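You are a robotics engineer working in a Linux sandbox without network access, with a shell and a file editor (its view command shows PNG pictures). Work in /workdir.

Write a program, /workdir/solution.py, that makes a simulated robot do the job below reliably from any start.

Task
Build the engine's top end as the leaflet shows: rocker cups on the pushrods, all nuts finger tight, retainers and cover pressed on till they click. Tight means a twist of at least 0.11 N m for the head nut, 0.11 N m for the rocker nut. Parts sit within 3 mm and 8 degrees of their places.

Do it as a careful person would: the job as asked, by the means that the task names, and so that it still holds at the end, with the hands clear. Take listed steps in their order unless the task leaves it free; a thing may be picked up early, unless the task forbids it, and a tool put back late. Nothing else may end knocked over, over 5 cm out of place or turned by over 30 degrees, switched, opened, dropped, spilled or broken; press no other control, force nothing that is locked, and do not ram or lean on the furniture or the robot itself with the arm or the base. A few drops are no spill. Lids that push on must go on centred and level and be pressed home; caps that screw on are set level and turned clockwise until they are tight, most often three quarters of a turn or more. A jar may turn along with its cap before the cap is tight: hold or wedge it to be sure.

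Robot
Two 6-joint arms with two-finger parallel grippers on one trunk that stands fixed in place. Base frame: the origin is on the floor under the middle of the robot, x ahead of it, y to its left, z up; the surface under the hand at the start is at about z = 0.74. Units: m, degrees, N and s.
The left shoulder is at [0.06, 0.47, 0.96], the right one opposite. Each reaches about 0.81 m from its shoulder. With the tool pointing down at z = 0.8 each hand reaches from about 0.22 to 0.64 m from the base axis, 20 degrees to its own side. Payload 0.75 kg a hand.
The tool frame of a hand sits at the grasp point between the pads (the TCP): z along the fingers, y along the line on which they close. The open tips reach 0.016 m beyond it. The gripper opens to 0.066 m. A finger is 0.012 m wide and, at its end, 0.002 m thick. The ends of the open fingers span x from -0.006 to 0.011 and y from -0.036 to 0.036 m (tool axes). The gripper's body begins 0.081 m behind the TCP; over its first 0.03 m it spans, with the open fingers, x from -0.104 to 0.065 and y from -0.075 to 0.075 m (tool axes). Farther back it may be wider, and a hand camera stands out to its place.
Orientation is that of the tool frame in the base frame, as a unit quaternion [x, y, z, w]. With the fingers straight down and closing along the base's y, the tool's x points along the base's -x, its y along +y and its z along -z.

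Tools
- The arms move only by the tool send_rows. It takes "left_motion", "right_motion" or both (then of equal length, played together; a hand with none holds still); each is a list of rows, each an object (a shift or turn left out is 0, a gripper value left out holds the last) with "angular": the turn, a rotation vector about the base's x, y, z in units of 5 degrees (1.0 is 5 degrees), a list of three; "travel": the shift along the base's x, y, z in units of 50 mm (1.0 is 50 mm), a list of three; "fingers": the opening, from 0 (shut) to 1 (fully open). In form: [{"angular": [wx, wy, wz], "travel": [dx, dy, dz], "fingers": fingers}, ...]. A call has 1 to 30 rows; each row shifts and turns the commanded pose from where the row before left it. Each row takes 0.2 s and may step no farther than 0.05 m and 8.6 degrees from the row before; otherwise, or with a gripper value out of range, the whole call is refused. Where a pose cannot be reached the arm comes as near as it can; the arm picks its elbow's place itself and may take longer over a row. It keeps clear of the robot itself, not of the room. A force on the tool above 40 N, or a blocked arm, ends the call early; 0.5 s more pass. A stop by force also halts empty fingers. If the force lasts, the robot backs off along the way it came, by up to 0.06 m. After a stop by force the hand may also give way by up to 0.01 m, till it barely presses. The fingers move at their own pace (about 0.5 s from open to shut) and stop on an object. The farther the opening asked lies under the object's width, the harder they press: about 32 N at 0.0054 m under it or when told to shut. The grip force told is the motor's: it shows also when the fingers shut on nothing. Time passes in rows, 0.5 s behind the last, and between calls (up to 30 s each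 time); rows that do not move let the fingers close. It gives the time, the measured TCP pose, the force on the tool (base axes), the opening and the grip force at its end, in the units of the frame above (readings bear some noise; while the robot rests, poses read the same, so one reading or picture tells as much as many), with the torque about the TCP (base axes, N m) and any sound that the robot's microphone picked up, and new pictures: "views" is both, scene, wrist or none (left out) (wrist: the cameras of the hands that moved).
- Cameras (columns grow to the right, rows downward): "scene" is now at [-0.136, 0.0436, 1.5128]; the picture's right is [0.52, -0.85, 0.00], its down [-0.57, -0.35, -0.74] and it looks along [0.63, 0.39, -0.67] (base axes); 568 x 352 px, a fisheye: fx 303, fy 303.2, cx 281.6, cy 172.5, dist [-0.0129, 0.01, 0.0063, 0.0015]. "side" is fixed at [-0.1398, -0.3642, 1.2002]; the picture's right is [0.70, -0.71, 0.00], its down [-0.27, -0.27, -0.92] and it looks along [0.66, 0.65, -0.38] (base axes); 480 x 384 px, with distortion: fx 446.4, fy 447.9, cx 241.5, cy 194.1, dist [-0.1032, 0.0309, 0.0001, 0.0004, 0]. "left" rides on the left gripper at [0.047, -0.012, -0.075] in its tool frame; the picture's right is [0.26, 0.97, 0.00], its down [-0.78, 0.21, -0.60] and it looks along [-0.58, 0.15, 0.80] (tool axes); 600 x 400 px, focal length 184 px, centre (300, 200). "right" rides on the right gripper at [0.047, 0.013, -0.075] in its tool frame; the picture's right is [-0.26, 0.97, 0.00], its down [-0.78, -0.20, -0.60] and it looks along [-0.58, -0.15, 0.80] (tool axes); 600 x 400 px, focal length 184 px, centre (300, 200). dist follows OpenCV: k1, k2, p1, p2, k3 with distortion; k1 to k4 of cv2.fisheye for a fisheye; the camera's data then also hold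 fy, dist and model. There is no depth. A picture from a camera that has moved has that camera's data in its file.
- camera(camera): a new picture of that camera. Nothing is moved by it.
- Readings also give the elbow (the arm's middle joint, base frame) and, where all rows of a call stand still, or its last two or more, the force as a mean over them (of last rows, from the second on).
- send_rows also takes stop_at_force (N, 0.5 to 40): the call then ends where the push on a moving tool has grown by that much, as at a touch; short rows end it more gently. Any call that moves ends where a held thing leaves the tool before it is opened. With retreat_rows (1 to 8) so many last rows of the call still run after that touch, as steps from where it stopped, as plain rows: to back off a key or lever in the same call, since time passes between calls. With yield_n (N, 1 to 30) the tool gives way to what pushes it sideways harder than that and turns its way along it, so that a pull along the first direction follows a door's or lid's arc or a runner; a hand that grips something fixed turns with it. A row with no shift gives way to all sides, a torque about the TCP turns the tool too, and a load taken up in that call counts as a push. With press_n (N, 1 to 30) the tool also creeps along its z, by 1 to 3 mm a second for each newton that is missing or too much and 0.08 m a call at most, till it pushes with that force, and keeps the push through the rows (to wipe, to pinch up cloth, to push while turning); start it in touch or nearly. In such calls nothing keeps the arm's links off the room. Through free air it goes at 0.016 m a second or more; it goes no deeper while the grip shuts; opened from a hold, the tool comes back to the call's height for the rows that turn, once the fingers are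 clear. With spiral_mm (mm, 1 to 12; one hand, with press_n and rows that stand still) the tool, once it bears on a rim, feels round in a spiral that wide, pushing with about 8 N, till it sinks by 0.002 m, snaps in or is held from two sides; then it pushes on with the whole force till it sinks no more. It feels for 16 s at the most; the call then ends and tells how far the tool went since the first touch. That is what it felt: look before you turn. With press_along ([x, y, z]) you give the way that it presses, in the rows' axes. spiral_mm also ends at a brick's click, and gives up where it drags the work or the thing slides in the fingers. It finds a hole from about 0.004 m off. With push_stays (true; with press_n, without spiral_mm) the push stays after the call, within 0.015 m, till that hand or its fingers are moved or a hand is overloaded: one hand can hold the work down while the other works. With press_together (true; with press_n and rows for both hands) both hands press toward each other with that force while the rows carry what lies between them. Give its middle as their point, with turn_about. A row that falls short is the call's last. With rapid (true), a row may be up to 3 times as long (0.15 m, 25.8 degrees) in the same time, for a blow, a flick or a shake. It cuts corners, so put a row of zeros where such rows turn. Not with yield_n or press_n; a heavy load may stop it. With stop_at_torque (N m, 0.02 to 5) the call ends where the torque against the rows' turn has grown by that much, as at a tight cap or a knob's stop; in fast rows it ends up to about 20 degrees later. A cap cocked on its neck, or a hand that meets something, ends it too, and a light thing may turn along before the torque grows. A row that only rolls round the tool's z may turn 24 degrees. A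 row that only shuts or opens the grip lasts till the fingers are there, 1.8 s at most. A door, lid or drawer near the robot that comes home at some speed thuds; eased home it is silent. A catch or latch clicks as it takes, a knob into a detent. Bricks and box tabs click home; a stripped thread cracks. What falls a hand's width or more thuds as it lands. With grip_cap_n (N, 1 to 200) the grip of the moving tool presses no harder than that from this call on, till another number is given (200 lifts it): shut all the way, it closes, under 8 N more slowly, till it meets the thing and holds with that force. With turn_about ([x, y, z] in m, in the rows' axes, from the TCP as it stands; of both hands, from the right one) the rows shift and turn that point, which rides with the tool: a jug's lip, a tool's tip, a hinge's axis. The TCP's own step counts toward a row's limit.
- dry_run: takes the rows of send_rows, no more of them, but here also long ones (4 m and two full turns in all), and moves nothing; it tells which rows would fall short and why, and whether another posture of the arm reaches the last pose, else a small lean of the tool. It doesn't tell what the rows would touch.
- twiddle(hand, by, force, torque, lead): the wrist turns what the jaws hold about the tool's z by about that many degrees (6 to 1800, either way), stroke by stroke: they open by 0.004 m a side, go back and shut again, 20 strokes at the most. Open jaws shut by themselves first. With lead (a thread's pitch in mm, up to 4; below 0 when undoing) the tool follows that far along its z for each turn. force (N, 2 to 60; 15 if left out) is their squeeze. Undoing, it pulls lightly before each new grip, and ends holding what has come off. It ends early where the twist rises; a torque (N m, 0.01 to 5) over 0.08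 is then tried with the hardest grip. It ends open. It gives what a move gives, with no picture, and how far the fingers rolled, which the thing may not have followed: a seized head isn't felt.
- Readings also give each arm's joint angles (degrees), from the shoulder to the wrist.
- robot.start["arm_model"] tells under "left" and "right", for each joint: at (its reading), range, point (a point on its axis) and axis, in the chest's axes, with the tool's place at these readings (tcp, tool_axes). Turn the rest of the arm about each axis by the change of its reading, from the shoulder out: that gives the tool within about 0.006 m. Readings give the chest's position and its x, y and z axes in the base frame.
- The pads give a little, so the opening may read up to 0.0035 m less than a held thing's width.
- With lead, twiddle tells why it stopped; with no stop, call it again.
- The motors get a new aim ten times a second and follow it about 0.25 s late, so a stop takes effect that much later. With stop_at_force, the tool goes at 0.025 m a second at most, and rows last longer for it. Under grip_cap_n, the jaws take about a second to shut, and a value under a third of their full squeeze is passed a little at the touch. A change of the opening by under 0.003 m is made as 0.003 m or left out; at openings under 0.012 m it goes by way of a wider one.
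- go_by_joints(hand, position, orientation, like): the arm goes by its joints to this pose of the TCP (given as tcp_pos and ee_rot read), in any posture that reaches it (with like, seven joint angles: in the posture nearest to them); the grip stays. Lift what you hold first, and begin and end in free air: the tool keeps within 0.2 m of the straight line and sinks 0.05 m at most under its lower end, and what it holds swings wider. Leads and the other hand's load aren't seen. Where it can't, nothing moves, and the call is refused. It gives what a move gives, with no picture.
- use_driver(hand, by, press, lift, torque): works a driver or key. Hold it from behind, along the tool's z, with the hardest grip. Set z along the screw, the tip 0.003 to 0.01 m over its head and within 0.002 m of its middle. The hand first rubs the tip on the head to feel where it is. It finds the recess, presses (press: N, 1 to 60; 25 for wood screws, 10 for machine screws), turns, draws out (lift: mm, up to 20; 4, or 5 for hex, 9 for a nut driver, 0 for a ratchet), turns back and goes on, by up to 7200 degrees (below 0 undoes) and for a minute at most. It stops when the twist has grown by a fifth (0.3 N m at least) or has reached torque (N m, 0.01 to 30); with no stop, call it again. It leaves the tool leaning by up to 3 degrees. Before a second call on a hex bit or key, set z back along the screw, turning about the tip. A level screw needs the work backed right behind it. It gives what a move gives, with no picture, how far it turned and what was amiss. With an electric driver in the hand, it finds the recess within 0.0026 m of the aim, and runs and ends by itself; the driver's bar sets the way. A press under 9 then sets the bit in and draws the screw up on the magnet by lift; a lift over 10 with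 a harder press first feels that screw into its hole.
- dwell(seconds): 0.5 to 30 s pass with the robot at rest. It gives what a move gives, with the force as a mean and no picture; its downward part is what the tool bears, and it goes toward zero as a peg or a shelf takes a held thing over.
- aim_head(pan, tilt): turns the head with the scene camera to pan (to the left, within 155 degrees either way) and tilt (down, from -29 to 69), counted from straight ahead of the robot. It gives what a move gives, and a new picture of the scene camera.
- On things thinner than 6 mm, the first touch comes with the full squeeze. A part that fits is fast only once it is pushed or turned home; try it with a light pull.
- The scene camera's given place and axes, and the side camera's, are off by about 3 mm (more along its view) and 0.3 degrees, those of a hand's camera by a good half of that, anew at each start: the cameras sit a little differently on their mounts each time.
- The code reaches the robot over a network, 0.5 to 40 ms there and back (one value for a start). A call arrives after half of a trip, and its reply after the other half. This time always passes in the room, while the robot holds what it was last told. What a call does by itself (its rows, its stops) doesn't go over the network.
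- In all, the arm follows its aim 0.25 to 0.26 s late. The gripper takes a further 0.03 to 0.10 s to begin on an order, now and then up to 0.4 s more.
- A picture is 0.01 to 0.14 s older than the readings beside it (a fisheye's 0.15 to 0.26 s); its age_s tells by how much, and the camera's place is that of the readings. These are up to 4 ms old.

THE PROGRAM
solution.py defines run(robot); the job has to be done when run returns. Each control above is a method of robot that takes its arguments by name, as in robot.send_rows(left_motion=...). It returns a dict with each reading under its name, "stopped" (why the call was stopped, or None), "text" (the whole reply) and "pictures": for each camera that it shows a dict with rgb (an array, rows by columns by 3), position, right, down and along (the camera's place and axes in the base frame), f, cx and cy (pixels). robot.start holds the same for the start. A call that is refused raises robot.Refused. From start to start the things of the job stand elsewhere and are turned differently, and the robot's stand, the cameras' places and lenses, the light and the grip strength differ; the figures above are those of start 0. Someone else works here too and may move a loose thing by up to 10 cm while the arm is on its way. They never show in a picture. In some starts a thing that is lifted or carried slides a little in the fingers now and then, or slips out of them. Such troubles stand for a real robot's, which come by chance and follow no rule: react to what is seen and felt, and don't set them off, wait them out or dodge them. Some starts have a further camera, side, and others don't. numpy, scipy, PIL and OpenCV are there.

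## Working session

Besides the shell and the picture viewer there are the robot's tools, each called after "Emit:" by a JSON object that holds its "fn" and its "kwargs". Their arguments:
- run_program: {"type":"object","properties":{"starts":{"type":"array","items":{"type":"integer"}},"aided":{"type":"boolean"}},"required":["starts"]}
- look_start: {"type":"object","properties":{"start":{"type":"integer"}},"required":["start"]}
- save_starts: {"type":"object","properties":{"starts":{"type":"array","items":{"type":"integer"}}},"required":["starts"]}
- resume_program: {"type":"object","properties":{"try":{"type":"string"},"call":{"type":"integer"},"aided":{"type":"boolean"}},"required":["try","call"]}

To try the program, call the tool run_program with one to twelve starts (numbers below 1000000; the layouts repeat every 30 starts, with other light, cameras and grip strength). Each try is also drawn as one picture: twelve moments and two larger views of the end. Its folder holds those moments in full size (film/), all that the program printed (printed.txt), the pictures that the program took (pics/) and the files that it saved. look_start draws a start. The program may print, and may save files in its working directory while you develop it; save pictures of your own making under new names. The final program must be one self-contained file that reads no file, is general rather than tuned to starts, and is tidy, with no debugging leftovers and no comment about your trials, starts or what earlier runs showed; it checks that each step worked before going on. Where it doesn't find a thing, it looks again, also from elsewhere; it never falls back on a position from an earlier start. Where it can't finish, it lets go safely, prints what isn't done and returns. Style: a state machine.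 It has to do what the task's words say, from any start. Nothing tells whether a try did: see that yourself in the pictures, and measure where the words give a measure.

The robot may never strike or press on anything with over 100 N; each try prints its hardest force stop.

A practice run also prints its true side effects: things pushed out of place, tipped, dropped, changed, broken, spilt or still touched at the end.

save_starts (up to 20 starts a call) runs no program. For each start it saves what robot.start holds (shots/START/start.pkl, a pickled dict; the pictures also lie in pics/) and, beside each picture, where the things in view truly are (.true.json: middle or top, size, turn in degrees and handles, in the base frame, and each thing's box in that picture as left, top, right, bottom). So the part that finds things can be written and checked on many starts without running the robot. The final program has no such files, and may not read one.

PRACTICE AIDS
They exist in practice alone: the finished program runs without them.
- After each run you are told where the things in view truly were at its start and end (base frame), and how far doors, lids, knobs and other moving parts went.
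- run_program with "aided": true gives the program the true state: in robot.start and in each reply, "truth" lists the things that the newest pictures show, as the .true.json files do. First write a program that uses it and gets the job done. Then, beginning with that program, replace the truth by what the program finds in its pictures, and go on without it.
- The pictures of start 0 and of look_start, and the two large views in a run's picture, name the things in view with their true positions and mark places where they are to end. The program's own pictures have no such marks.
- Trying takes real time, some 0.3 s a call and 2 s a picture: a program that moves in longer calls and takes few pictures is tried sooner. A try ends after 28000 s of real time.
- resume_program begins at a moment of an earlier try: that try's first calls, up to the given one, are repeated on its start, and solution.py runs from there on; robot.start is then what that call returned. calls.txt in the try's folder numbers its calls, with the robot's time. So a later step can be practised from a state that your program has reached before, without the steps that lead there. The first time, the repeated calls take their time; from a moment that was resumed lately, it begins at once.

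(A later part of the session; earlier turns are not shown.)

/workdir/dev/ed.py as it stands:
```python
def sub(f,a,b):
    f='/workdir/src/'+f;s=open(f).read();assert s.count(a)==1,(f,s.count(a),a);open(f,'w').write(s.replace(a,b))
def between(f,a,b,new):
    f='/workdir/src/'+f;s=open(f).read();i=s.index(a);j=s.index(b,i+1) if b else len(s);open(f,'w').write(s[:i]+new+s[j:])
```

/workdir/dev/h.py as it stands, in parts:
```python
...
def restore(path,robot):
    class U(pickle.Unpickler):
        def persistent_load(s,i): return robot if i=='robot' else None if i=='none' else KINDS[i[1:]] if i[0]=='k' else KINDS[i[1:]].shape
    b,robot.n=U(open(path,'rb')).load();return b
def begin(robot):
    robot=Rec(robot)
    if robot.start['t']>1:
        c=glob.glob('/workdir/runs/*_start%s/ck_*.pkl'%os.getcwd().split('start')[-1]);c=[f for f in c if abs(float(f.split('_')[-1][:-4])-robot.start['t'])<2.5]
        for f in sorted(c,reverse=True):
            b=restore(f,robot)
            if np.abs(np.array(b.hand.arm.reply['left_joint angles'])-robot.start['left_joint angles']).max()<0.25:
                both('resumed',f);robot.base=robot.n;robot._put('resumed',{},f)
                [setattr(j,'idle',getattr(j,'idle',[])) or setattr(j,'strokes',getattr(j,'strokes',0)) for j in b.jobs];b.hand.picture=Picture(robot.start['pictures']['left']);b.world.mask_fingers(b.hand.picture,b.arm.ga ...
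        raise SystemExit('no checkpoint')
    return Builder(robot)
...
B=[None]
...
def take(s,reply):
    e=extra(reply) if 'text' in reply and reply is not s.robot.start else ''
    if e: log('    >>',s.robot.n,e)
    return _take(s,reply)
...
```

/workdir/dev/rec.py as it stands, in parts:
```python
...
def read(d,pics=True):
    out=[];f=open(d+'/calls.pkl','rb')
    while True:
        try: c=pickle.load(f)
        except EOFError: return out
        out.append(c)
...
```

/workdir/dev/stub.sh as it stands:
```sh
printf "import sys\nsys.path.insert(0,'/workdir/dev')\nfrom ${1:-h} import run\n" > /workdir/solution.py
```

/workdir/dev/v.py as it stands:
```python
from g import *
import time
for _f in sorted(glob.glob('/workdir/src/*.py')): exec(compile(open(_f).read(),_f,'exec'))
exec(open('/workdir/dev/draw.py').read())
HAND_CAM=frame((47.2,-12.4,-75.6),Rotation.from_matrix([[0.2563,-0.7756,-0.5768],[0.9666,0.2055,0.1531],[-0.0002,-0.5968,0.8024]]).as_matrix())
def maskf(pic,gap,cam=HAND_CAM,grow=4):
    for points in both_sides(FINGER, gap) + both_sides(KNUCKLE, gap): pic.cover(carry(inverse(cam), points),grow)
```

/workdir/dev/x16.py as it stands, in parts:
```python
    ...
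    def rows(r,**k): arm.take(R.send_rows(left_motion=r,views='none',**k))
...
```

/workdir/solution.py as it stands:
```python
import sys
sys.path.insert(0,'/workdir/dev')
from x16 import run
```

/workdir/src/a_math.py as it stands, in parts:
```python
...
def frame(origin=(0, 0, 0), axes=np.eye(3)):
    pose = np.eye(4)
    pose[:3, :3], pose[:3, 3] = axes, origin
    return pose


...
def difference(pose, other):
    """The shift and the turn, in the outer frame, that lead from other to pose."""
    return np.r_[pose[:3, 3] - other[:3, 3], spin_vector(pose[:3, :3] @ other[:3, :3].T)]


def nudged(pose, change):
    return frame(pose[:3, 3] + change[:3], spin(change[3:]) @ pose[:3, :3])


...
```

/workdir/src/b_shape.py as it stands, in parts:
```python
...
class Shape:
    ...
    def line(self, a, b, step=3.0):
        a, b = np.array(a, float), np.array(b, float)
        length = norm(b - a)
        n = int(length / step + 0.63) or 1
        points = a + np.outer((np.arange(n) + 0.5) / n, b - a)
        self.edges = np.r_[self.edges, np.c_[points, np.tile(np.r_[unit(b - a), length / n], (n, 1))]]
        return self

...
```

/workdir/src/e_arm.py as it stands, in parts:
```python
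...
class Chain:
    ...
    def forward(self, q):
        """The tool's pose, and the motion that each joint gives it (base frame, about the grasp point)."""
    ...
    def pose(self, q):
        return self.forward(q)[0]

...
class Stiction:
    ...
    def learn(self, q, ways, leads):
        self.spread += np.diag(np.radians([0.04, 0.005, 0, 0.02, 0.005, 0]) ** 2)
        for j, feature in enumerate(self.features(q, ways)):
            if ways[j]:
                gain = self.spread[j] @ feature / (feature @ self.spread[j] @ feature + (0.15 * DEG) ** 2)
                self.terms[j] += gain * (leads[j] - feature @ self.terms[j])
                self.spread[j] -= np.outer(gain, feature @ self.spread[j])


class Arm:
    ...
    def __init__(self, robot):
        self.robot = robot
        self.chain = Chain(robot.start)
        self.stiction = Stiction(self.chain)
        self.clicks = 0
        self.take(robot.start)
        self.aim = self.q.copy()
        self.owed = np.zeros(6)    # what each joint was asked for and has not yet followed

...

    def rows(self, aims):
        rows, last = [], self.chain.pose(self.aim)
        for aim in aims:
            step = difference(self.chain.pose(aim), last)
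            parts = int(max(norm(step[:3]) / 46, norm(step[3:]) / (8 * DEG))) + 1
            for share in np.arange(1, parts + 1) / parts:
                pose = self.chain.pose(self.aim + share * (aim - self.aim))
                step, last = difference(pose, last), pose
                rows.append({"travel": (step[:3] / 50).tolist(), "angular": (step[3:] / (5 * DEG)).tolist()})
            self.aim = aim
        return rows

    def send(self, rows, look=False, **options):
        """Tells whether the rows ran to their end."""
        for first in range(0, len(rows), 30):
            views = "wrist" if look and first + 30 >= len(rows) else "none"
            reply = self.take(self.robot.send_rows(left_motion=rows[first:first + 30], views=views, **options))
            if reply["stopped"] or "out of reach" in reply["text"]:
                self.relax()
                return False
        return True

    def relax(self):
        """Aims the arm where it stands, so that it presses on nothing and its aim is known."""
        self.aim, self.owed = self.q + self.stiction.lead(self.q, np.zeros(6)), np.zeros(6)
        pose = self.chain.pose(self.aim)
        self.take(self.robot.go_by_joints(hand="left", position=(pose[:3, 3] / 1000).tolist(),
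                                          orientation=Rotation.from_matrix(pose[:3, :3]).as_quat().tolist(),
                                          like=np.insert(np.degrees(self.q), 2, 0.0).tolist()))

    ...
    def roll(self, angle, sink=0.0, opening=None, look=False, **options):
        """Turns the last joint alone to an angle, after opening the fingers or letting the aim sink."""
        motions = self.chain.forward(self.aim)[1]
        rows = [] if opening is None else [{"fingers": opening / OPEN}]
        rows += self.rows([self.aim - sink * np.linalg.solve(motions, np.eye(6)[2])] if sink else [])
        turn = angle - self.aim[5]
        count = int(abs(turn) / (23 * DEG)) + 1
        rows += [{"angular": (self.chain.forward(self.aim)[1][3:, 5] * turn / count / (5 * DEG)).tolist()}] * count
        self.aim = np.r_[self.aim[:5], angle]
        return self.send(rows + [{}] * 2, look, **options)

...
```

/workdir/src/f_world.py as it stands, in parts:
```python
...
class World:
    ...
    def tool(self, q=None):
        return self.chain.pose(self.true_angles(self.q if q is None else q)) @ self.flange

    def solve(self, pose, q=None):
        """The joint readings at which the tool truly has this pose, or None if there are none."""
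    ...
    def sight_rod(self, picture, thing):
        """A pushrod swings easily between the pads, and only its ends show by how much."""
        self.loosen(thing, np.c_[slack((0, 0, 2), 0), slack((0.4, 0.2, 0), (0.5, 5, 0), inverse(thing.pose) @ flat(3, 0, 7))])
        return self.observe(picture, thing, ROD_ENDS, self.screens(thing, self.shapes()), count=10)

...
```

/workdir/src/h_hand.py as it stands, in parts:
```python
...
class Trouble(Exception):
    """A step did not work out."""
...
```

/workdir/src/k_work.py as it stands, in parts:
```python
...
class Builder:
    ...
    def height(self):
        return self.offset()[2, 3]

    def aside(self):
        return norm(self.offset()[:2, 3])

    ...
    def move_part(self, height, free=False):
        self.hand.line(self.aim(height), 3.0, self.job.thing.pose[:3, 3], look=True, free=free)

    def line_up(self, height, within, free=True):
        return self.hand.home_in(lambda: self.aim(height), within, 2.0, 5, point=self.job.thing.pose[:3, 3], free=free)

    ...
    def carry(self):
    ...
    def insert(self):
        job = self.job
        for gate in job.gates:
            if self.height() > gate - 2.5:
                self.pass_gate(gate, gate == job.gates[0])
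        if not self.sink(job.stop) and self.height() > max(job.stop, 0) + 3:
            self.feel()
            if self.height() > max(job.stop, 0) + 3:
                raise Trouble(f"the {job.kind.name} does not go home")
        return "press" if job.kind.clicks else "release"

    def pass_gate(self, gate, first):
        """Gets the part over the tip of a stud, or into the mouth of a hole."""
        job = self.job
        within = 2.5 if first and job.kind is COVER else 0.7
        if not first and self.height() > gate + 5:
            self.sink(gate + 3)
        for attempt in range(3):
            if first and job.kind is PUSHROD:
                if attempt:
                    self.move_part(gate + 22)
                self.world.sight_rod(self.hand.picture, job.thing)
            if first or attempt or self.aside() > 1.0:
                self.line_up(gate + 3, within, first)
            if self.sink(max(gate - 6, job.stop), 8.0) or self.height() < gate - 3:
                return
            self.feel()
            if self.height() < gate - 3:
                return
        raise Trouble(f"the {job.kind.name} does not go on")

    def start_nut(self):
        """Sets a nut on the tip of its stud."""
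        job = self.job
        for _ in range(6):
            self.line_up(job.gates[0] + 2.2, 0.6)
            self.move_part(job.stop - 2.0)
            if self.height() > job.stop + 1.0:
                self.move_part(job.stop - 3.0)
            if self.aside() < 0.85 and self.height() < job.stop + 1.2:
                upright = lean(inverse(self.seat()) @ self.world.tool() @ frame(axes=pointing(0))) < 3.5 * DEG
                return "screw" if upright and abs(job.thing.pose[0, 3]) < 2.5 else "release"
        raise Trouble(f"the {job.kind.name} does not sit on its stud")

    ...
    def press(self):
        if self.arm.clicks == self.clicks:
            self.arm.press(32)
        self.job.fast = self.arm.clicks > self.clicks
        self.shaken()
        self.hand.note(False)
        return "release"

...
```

Emit:
{"fn": "resume_program", "kwargs": {"try": "030_start1", "call": 368}}

```text
start 1: the program ran to its end; ended at 1102 s after 132 calls; force stops 0; side effects: wj pushrod is still touched; picture: runs/032_start1/film.png
truly, at the start (base frame, m): copper head gasket middle [0.357, 0.589, 0.755], turned -86.0 degrees; cylinder head middle [0.526, 0.541, 0.784], turned -101.0 degrees; valve spring middle [0.522, 0.093, 0.761], turned -116.0 degrees; engine pushrod middle [0.523, -0.041, 0.805], turned -116.0 degrees; rocker arm middle [0.448, 0.007, 0.757], turned -116.0 degrees; valve spring middle [0.5, 0.049, 0.761], turned -116.0 degrees; engine pushrod middle [0.499, -0.09, 0.805], turned -116.0 degrees; rocker arm middle [0.429, -0.034, 0.757], turned -116.0 degrees; head nut middle [0.414, 0.146, 0.761], turned -116.0 degrees; head nut middle [0.389, 0.094, 0.761], turned -116.0 degrees; head nut middle [0.363, 0.042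, 0.761], turned -116.0 degrees; head nut middle [0.338, -0.01, 0.761], turned -116.0 degrees; spring retainer middle [0.468, 0.12, 0.754], turned -116.0 degrees; rocker nut middle [0.436, -0.084, 0.757], turned -116.0 degrees; spring retainer middle [0.446, 0.075, 0.754], turned -116.0 degrees; rocker nut middle [0.382, -0.057, 0.757], turned -116.0 degrees
truly, at the end (base frame, m): cylinder head middle [0.451, 0.339, 0.868], turned -90.0 degrees; valve spring middle [0.431, 0.36, 0.871], turned -86.0 degrees; engine pushrod middle [0.48, 0.357, 0.93], turned 153.0 degrees; rocker arm middle [0.448, 0.007, 0.757], turned -116.0 degrees; valve spring middle [0.43, 0.319, 0.871], turned -62.0 degrees; engine pushrod middle [0.499, -0.09, 0.805], turned -116.0 degrees; rocker arm middle [0.428, -0.033, 0.757], turned -116.0 degrees; head nut middle [0.412, 0.394, 0.865], turned -91.0 degrees; head nut middle [0.498, 0.286, 0.865], turned -92.0 degrees; head nut middle [0.412, 0.286, 0.865], turned -111.0 degrees; head nut middle [0.498, 0.394, 0.865], turned -89.0 degrees; spring retainer middle [0.431, 0.361, 0.886], turned -132.0 degrees; rocker nut middle [0.435, -0.083, 0.757], turned -116.0 degrees; spring retainer middle [0.431, 0.319, 0.886], turned -93.0 degrees; rocker nut middle [0.381, -0.057, 0.757], turned -116.0 degrees; valve cover middle [0.515, 0.755, 0.785], turned -121.0 degrees
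resumed /workdir/runs/030_start1/ck_0368_908.30.pkl
still q std [0.01 0.01 0.05 0.01 0.03 0.01] p std [0.09 0.11 0.27] diff [0.04 0.03 0.09] t 1.2
tiny q std [0.02 0.02 0.01 0.02 0.01 0.01] p std [0.04 0.15 0.21] diff [0.05 0.05 0.03] t 1.1
1row q std [0.02 0.03 0.22 0.03 0.08 0.09] p std [0.69 0.26 1.05] diff [0.51 0.12 0.65] t 1.5
1row+ q std [0.09 0.03 0.33 0.06 0.21 0.15] p std [0.71 0.82 1.52] diff [0.54 0.51 1.22] t 2.3
5row q std [0.06 0.01 0.17 0.01 0.12 0.06] p std [0.32 0.47 0.76] diff [0.36 0.31 0.82] t 2.7
25row q std [0.04 0.02 0.15 0.05 0.12 0.03] p std [0.45 0.23 0.55] diff [0.42 0.26 0.41] t 6.7
odd q std [0.01 0.01 0.15 0.01 0.15 0.04] p std [0.37 0.12 0.71] diff [0.35 0.07 0.86] t 3.1
joints q std [0.02 0.02 0.09 0.02 0.05 0.05] p std [0.2  0.09 0.46] diff [0.22 0.07 0.53] t 1.7
```

```bash
cd /workdir; cat > dev/x15.py <<'E'
from h import *
def run(robot):
    b=begin(robot);B[0]=b;hand,arm,w,job=b.hand,b.arm,b.world,b.job;R=b.robot
    rng=np.random.default_rng(0)
    def go(h,d=(0,0),step=3.0):
        goal=frame(np.r_[d,0])@b.aim(h);q=arm.q.copy()
        hand.line(goal,ST[1],job.thing.pose[:3,3],still=ST[0])
        e=carry(w.tool(),job.thing.pose[:3,3])-carry(goal,job.thing.pose[:3,3])
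        return e
    ST=[0.7,3.0]
    send=arm.send
    def jsend(rows,look=False,**k):
        p=arm.chain.pose(arm.aim)
        arm.take(R.go_by_joints(hand='left',position=(p[:3,3]/1000).tolist(),orientation=Rotation.from_matrix(p[:3,:3]).as_quat().tolist(),like=np.insert(np.degrees(arm.q),2,0.0).tolist()));return True
    def j2send(rows,look=False,**k):
        send(rows[:-1]);return jsend(rows)
    for name,f,st in (('joints',jsend,3.0),('rows+joints',j2send,3.0),('slow',send,0.7),('joints',jsend,3.0)):
        arm.send=f;ST[1]=st;arm.relax();E=[]
        for i in range(10):
            go(108,rng.normal(size=2)*1.5)
            E.append([go(h) for h in (100,95,95,91,87)])
        E=np.array(E[2:]);print(name,'lat rms',np.sqrt((E[:,:,:2]**2).sum(2).mean(0)),'max',norm(E[:,:,:2],axis=2).max(0),'z',E[:,:,2].mean(0),E[:,:,2].std(0))
        print((arm.stiction.terms/DEG)[:,[0,3]].T)
E
sh dev/stub.sh x15
```

```text
(no output)
```

Emit:
{"fn": "resume_program", "kwargs": {"try": "030_start1", "call": 368}}

```text
start 1: the program ran to its end; ended at 1341 s after 313 calls; force stops 0; side effects: wj pushrod is still touched; picture: runs/033_start1/film.png
truly, at the start (base frame, m): copper head gasket middle [0.357, 0.589, 0.755], turned -86.0 degrees; cylinder head middle [0.526, 0.541, 0.784], turned -101.0 degrees; valve spring middle [0.522, 0.093, 0.761], turned -116.0 degrees; engine pushrod middle [0.523, -0.041, 0.805], turned -116.0 degrees; rocker arm middle [0.448, 0.007, 0.757], turned -116.0 degrees; valve spring middle [0.5, 0.049, 0.761], turned -116.0 degrees; engine pushrod middle [0.499, -0.09, 0.805], turned -116.0 degrees; rocker arm middle [0.429, -0.034, 0.757], turned -116.0 degrees; head nut middle [0.414, 0.146, 0.761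], turned -116.0 degrees; head nut middle [0.389, 0.094, 0.761], turned -116.0 degrees; head nut middle [0.363, 0.042, 0.761], turned -116.0 degrees; head nut middle [0.338, -0.01, 0.761], turned -116.0 degrees; spring retainer middle [0.468, 0.12, 0.754], turned -116.0 degrees; rocker nut middle [0.436, -0.084, 0.757], turned -116.0 degrees; spring retainer middle [0.446, 0.075, 0.754], turned -116.0 degrees; rocker nut middle [0.382, -0.057, 0.757], turned -116.0 degrees
truly, at the end (base frame, m): cylinder head middle [0.451, 0.339, 0.868], turned -90.0 degrees; valve spring middle [0.431, 0.36, 0.871], turned -86.0 degrees; engine pushrod middle [0.479, 0.357, 0.923], turned 151.0 degrees; rocker arm middle [0.448, 0.007, 0.757], turned -116.0 degrees; valve spring middle [0.43, 0.319, 0.871], turned -62.0 degrees; engine pushrod middle [0.499, -0.09, 0.805], turned -116.0 degrees; rocker arm middle [0.428, -0.033, 0.757], turned -116.0 degrees; head nut middle [0.412, 0.394, 0.865], turned -91.0 degrees; head nut middle [0.498, 0.286, 0.865], turned -92.0 degrees; head nut middle [0.412, 0.286, 0.865], turned -111.0 degrees; head nut middle [0.498, 0.394, 0.865], turned -89.0 degrees; spring retainer middle [0.431, 0.361, 0.886], turned -132.0 degrees; rocker nut middle [0.435, -0.083, 0.757], turned -116.0 degrees; spring retainer middle [0.431, 0.319, 0.886], turned -93.0 degrees; rocker nut middle [0.381, -0.057, 0.757], turned -116.0 degrees; valve cover middle [0.515, 0.755, 0.785], turned -121.0 degrees
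resumed /workdir/runs/030_start1/ck_0368_908.30.pkl
joints lat rms [0.71 0.58 0.74 0.65 0.77] max [1.45 0.92 1.46 1.2  1.12] z [ 0.45 -0.38 -0.63  0.42 -0.18] [0.56 0.49 0.42 1.2  1.26]
[[-0.02  0.14  0.03  0.22  0.1  -0.18]
 [ 0.1   0.31  0.33  0.17  0.17  0.21]]
rows+joints lat rms [0.94 0.89 0.83 0.95 0.83] max [1.59 1.46 1.51 1.34 1.1 ] z [ 0.16 -0.41 -0.27  0.88 -0.59] [1.42 0.89 0.64 0.67 1.06]
[[ 0.04  0.13  0.07  0.15  0.01 -0.1 ]
 [ 0.07  0.31  0.22  0.18  0.11  0.13]]
slow lat rms [1.62 1.1  0.93 1.15 0.97] max [2.67 1.58 1.9  1.82 1.74] z [ 0.54  0.25 -0.07  1.18  0.34] [1.06 0.82 0.9  0.87 0.53]
[[-0.34 -0.53  2.62  0.07 -1.52 -1.65]
 [ 0.11  0.28  0.24  0.31  0.09  0.12]]
joints lat rms [0.93 0.68 0.96 1.22 0.61] max [1.6  1.32 1.52 2.76 0.98] z [-0.3  -0.41 -0.7   0.56 -0.67] [0.56 0.81 1.45 1.12 0.62]
[[-0.02  0.21 -0.08  0.08  0.13 -0.08]
 [ 0.1   0.3   0.36  0.31  0.22  0.21]]
```

```bash
cd /workdir/dev; cat > t16.py <<'E'
from h import *
import sys
d=glob.glob('/workdir/runs/'+sys.argv[1])[0];c=read(d)
class R: n=0;start=None
b=restore(c[1][2],R);arm=b.arm;aim0=arm.chain.pose(arm.aim)
Q=[]
for n,k,r in c[2:]: R.start=r;arm.take(r);Q.append(arm.q.copy())
def trial(name,f):
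    aim=aim0;A=[];last=Q[0]
    for (n,k,r),qq in zip(c[2:],Q):
        if n=='go_by_joints': aim=frame(np.array(k['position'])*1000,Rotation.from_quat(k['orientation']).as_matrix());last=qq;continue
        for row in k['left_motion']: aim=f(aim,np.array(row.get('travel',[0,0,0]),float),np.array(row.get('angular',[0,0,0]),float))
        q=qq.copy()
        for _ in range(3):
            p,m=arm.chain.forward(q);q=q+np.linalg.solve(m,difference(aim,p))
        A.append(np.r_[(qq-last)/DEG,(q-qq)/DEG]);last=qq
    A=np.array(A);out=[]
    for j in range(6):
        e=np.concatenate([A[s,6+j]-A[s,6+j].mean() for s in (A[:,j]>.15,A[:,j]<-.15) if s.any()]);out.append(e.std())
    print(name,np.array(out))
N=lambda a,t,w:nudged(a,np.r_[t*50,w*5*DEG])
trial('exact',N)
for dt in (2,3):
    for da in (1,2,3): trial('round %d %d'%(dt,da),lambda a,t,w:N(a,t.round(dt),w.round(da)))
for dp in (0,1):
    trial('pos %d'%dp,lambda a,t,w:frame(N(a,t,w)[:3,3].round(dp),N(a,t,w)[:3,:3]))
for dq in (3,4):
    trial('quat %d'%dq,lambda a,t,w:frame(N(a,t,w)[:3,3],Rotation.from_quat(Rotation.from_matrix(N(a,t,w)[:3,:3]).as_quat().round(dq)).as_matrix()))
for th in (.01,.02,.04):
    trial('dead rot %g'%th,lambda a,t,w:N(a,t,w*(norm(w)>th)))
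    trial('dead pos %g'%th,lambda a,t,w:N(a,t*(norm(t)>th/2),w))
E
python3 t16.py 033_start1; python3 t16.py 031_start1; rm -f log.txt
```

```text
exact [0.17 0.3  0.9  0.16 0.59 0.65]
round 2 1 [0.22 2.33 2.56 0.41 0.87 0.55]
round 2 2 [0.59 2.09 1.75 1.29 0.52 0.44]
round 2 3 [0.24 1.83 1.87 0.16 0.39 0.43]
round 3 1 [0.24 0.6  0.65 0.39 0.74 0.58]
round 3 2 [0.68 0.48 0.95 1.2  0.69 0.39]
round 3 3 [0.19 0.31 0.67 0.16 0.43 0.6 ]
pos 0 [0.32 2.03 1.14 0.17 1.14 0.67]
pos 1 [0.09 0.18 0.21 0.2  0.19 0.3 ]
quat 3 [0.21 0.57 0.58 0.24 0.67 0.93]
quat 4 [0.16 0.4  1.07 0.13 0.82 0.65]
dead rot 0.01 [0.29 0.54 0.46 0.44 0.55 0.43]
dead pos 0.01 [0.17 0.3  0.9  0.16 0.59 0.65]
dead rot 0.02 [0.15 0.43 1.06 0.16 0.83 0.78]
dead pos 0.02 [0.16 0.23 0.65 0.16 0.49 0.59]
dead rot 0.04 [0.12 0.39 0.86 0.29 0.66 1.01]
dead pos 0.04 [0.25 1.94 2.92 0.29 1.18 0.66]
exact [0.14 0.25 0.34 0.22 0.27 0.26]
round 2 1 [0.46 1.51 1.97 0.78 1.89 3.67]
round 2 2 [0.34 0.59 0.72 0.26 0.47 0.65]
round 2 3 [0.37 0.7  0.76 0.25 0.39 0.48]
round 3 1 [0.27 1.18 1.53 0.75 1.72 3.91]
round 3 2 [0.13 0.25 0.3  0.21 0.32 0.24]
round 3 3 [0.14 0.25 0.39 0.22 0.28 0.27]
pos 0 [ 1.02  5.24 12.43  1.37  5.59  4.7 ]
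pos 1 [0.07 0.22 0.24 0.22 0.26 0.2 ]
quat 3 [0.4  0.49 0.65 1.15 0.67 0.44]
quat 4 [0.15 0.24 0.33 0.23 0.26 0.26]
dead rot 0.01 [0.14 0.25 0.36 0.23 0.27 0.27]
dead pos 0.01 [0.14 0.25 0.34 0.22 0.27 0.26]
dead rot 0.02 [0.3  0.41 0.37 1.04 0.47 0.94]
dead pos 0.02 [0.16 0.25 0.39 0.22 0.28 0.29]
dead rot 0.04 [0.32 0.61 0.74 1.14 0.91 1.51]
dead pos 0.04 [0.25 0.42 0.89 0.23 0.42 0.47]
```

```bash
cd /workdir/dev; python3 - <<'E'
s=open('t16.py').read();s=s[:s.index("trial('exact'")]+'''
def P(rot): 
    def f(a,t,w):
        p=N(a,t,w);return frame(p[:3,3].round(1),rot(Rotation.from_matrix(p[:3,:3])).as_matrix())
    return f
trial('pos',P(lambda r:r))
for dq in (3,4,5): trial('quat %d'%dq,P(lambda r:Rotation.from_quat(r.as_quat().round(dq))))
for dq in (3,4): trial('mat %d'%dq,P(lambda r:Rotation.from_matrix(r.as_matrix().round(dq))))
for dq in (3,4): trial('rotvec %d'%dq,P(lambda r:Rotation.from_rotvec(r.as_rotvec().round(dq))))
for dq in (1,2): trial('rotvecdeg %d'%dq,P(lambda r:Rotation.from_rotvec(r.as_rotvec(degrees=True).round(dq),degrees=True)))
for dq in (1,2): trial('euler %d'%dq,P(lambda r:Rotation.from_euler('xyz',r.as_euler('xyz',degrees=True).round(dq),degrees=True)))
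def T(dt,da):
    return lambda a,t,w:nudged(a,np.r_[(t*50).round(dt),(w*5).round(da)*DEG])
for da in (1,2,3): trial('step 1 %d'%da,T(1,da))
for da in (3,4): trial('step 1 rad %d'%da,lambda a,t,w:nudged(a,np.r_[(t*50).round(1),(w*5*DEG).round(da)]))
'''
open('t16.py','w').write(s)
E
python3 t16.py 033_start1; python3 t16.py 031_start1; rm -f log.txt
```

```text
pos [0.09 0.18 0.21 0.2  0.19 0.3 ]
quat 3 [0.14 0.7  0.92 0.31 1.08 0.66]
quat 4 [0.08 0.23 0.27 0.15 0.3  0.32]
quat 5 [0.09 0.18 0.21 0.2  0.19 0.3 ]
mat 3 [0.17 0.7  0.86 0.46 1.09 0.68]
mat 4 [0.09 0.18 0.22 0.18 0.19 0.28]
rotvec 3 [0.35 0.25 0.48 0.78 0.4  0.87]
rotvec 4 [0.1  0.18 0.21 0.21 0.19 0.31]
rotvecdeg 1 [0.12 0.65 0.93 0.19 1.05 1.11]
rotvecdeg 2 [0.1  0.18 0.21 0.19 0.2  0.36]
euler 1 [0.17 0.44 0.59 0.31 0.71 0.88]
euler 2 [0.14 0.18 0.22 0.34 0.19 0.33]
step 1 1 [0.17 0.59 0.75 0.35 0.9  0.73]
step 1 2 [0.08 0.18 0.2  0.14 0.18 0.2 ]
step 1 3 [0.09 0.18 0.21 0.19 0.19 0.3 ]
step 1 rad 3 [0.44 0.42 0.53 1.   0.62 0.96]
step 1 rad 4 [0.1  0.18 0.22 0.23 0.19 0.26]
pos [0.07 0.22 0.24 0.22 0.26 0.2 ]
quat 3 [0.38 0.44 0.58 1.12 0.67 0.37]
quat 4 [0.08 0.23 0.23 0.23 0.26 0.21]
quat 5 [0.07 0.22 0.24 0.22 0.26 0.2 ]
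mat 3 [0.08 0.24 0.24 0.23 0.29 0.26]
mat 4 [0.07 0.22 0.24 0.22 0.26 0.2 ]
rotvec 3 [0.1  0.27 0.3  0.2  0.34 0.29]
rotvec 4 [0.07 0.22 0.23 0.21 0.26 0.19]
rotvecdeg 1 [0.18 0.39 0.52 0.42 0.54 0.68]
rotvecdeg 2 [0.07 0.22 0.23 0.22 0.26 0.2 ]
euler 1 [0.17 0.27 0.41 0.33 0.43 0.46]
euler 2 [0.07 0.22 0.24 0.21 0.26 0.2 ]
step 1 1 [0.8  0.34 1.02 2.03 0.64 0.95]
step 1 2 [0.07 0.22 0.23 0.2  0.26 0.19]
step 1 3 [0.07 0.22 0.24 0.22 0.26 0.2 ]
step 1 rad 3 [0.16 0.38 0.48 0.37 0.51 0.56]
step 1 rad 4 [0.07 0.22 0.22 0.21 0.25 0.2 ]
```

```bash
cd /workdir/dev; cat > /tmp/e.py <<'E'
from ed import *
between('e_arm.py','''    def rows(self''','''    def send(self''','''    def row(self, step):
        """The robot takes a row to 0.1 mm and 0.01 degrees; what is rounded off is made up in the next one."""
        shift, turn = step[:3].round(1), (step[3:] / DEG).round(2)
        self.commanded = nudged(self.commanded, np.r_[shift, turn * DEG])
        return {"travel": (shift / 50).tolist(), "angular": (turn / 5).tolist()}

    def rows(self, aims):
        rows = []
        for aim in aims:
            step = difference(self.chain.pose(aim), self.commanded)
            parts = int(max(norm(step[:3]) / 46, norm(step[3:]) / (8 * DEG))) + 1
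            for share in np.arange(1, parts + 1) / parts:
                rows.append(self.row(difference(self.chain.pose(self.aim + share * (aim - self.aim)), self.commanded)))
            self.aim = aim
        return rows

''')
sub('e_arm.py','''        self.aim = self.q.copy()
''','''        self.aim, self.commanded = self.q.copy(), self.chain.pose(self.q)
''')
sub('e_arm.py','''        pose = self.chain.pose(self.aim)
        self.take(self.robot.go_by''','''        pose = self.commanded = self.chain.pose(self.aim)
        self.take(self.robot.go_by''')
sub('e_arm.py','''        rows += [{"angular": (self.chain.forward(self.aim)[1][3:, 5] * turn / count / (5 * DEG)).tolist()}] * count
''','''        axis = self.chain.forward(self.aim)[1][3:, 5]
        rows += [self.row(np.r_[0, 0, 0, axis * turn / count]) for _ in range(count)]
''')
sub('e_arm.py','[0.04, 0.005, 0, 0.02, 0.005, 0]','[0.025, 0.005, 0, 0.02, 0.005, 0]')
sub('e_arm.py','(0.15 * DEG) ** 2','(0.17 * DEG) ** 2')
sub('k_work.py','''            if first and job.kind is PUSHROD:
                if attempt:
                    self.move_part(gate + 22)
                self.world.sight_rod(self.hand.picture, job.thing)
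''','')
sub('k_work.py','''        for gate in job.gates:
            if self.height() > gate - 2.5:
''','''        for gate in job.gates:
            if self.height() > gate - 2.5 and job.kind is PUSHROD and gate == job.gates[0]:
                self.feed_rod(gate)
            elif self.height() > gate - 2.5:
''')
sub('k_work.py','''    def start_nut(self''','''    def feed_rod(self, gate):
        """A pushrod that is pushed beside its hole skids off, so it goes down by steps that hardly press."""
        for _ in range(6):
            if self.height() < gate + 15:
                self.move_part(gate + 22)
            self.world.sight_rod(self.hand.picture, self.job.thing)
            self.line_up(gate + 9, 1.5)
            self.line_up(gate + 4, 0.8)
            stalls = 0
            while stalls < 2 and self.aside() < (1.6 if self.height() > gate - 2 else 3.0):
                start = self.height()
                self.move_part(start - 3.5)
                stalls += self.height() > start - 1.3
                if self.height() < gate - 7:
                    return
        raise Trouble("the pushrod does not find its hole")

    def start_nut(self''')
sub('h.py' if 0 else 'k_work.py','''        for attempt in range(3):
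            if first or attempt or''','''        for attempt in range(3):
            if first or attempt or''')
E
PYTHONPATH=. python3 /tmp/e.py; sed -i "s/both('resumed',f);/both('resumed',f);b.arm.__dict__.setdefault('commanded',b.arm.chain.pose(b.arm.aim));/" h.py; sh stub.sh
```

```text
(no output)
```

Emit:
{"fn": "resume_program", "kwargs": {"try": "030_start1", "call": 368, "aided": true}}

```text
start 1: the program ran to its end; ended at 1419 s after 226 calls; force stops 0; side effects: none; picture: runs/034_start1/film.png
truly, at the start (base frame, m): copper head gasket middle [0.357, 0.589, 0.755], turned -86.0 degrees; cylinder head middle [0.526, 0.541, 0.784], turned -101.0 degrees; valve spring middle [0.522, 0.093, 0.761], turned -116.0 degrees; engine pushrod middle [0.523, -0.041, 0.805], turned -116.0 degrees; rocker arm middle [0.448, 0.007, 0.757], turned -116.0 degrees; valve spring middle [0.5, 0.049, 0.761], turned -116.0 degrees; engine pushrod middle [0.499, -0.09, 0.805], turned -116.0 degrees; rocker arm middle [0.429, -0.034, 0.757], turned -116.0 degrees; head nut middle [0.414, 0.146, 0.761], turned -116.0 degrees; head nut middle [0.389, 0.094, 0.761], turned -116.0 degrees; head nut middle [0.363, 0.042, 0.761], turned -116.0 degrees; head nut middle [0.338, -0.01, 0.761], turned -116.0 degrees; spring retainer middle [0.468, 0.12, 0.754], turned -116.0 degrees; rocker nut middle [0.436, -0.084, 0.757], turned -116.0 degrees; spring retainer middle [0.446, 0.075, 0.754], turned -116.0 degrees; rocker nut middle [0.382, -0.057, 0.757], turned -116.0 degrees
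truly, at the end (base frame, m): locating dowel middle [0.445, 0.286, 0.824], turned -71.0 degrees; cylinder head middle [0.451, 0.339, 0.868], turned -90.0 degrees; valve spring middle [0.431, 0.36, 0.871], turned -86.0 degrees; engine pushrod middle [0.482, 0.361, 0.841], turned 154.0 degrees; rocker arm middle [0.457, 0.361, 0.9], turned -89.0 degrees; valve spring middle [0.43, 0.319, 0.871], turned -62.0 degrees; engine pushrod middle [0.481, 0.318, 0.841], turned 160.0 degrees; rocker arm middle [0.457, 0.318, 0.9], turned -91.0 degrees; head nut middle [0.412, 0.394, 0.865], turned -91.0 degrees; head nut middle [0.498, 0.286, 0.865], turned -92.0 degrees; head nut middle [0.412, 0.286, 0.865], turned -110.0 degrees; head nut middle [0.498, 0.394, 0.865], turned -89.0 degrees; spring retainer middle [0.431, 0.36, 0.886], turned -132.0 degrees; rocker nut middle [0.455, 0.318, 0.912], turned -101.0 degrees; spring retainer middle [0.431, 0.318, 0.886], turned -93.0 degrees; rocker nut middle [0.455, 0.36, 0.912], turned -109.0 degrees
resumed /workdir/runs/030_start1/ck_0368_908.30.pkl
check: the rocker is not home
The top end is built.
```

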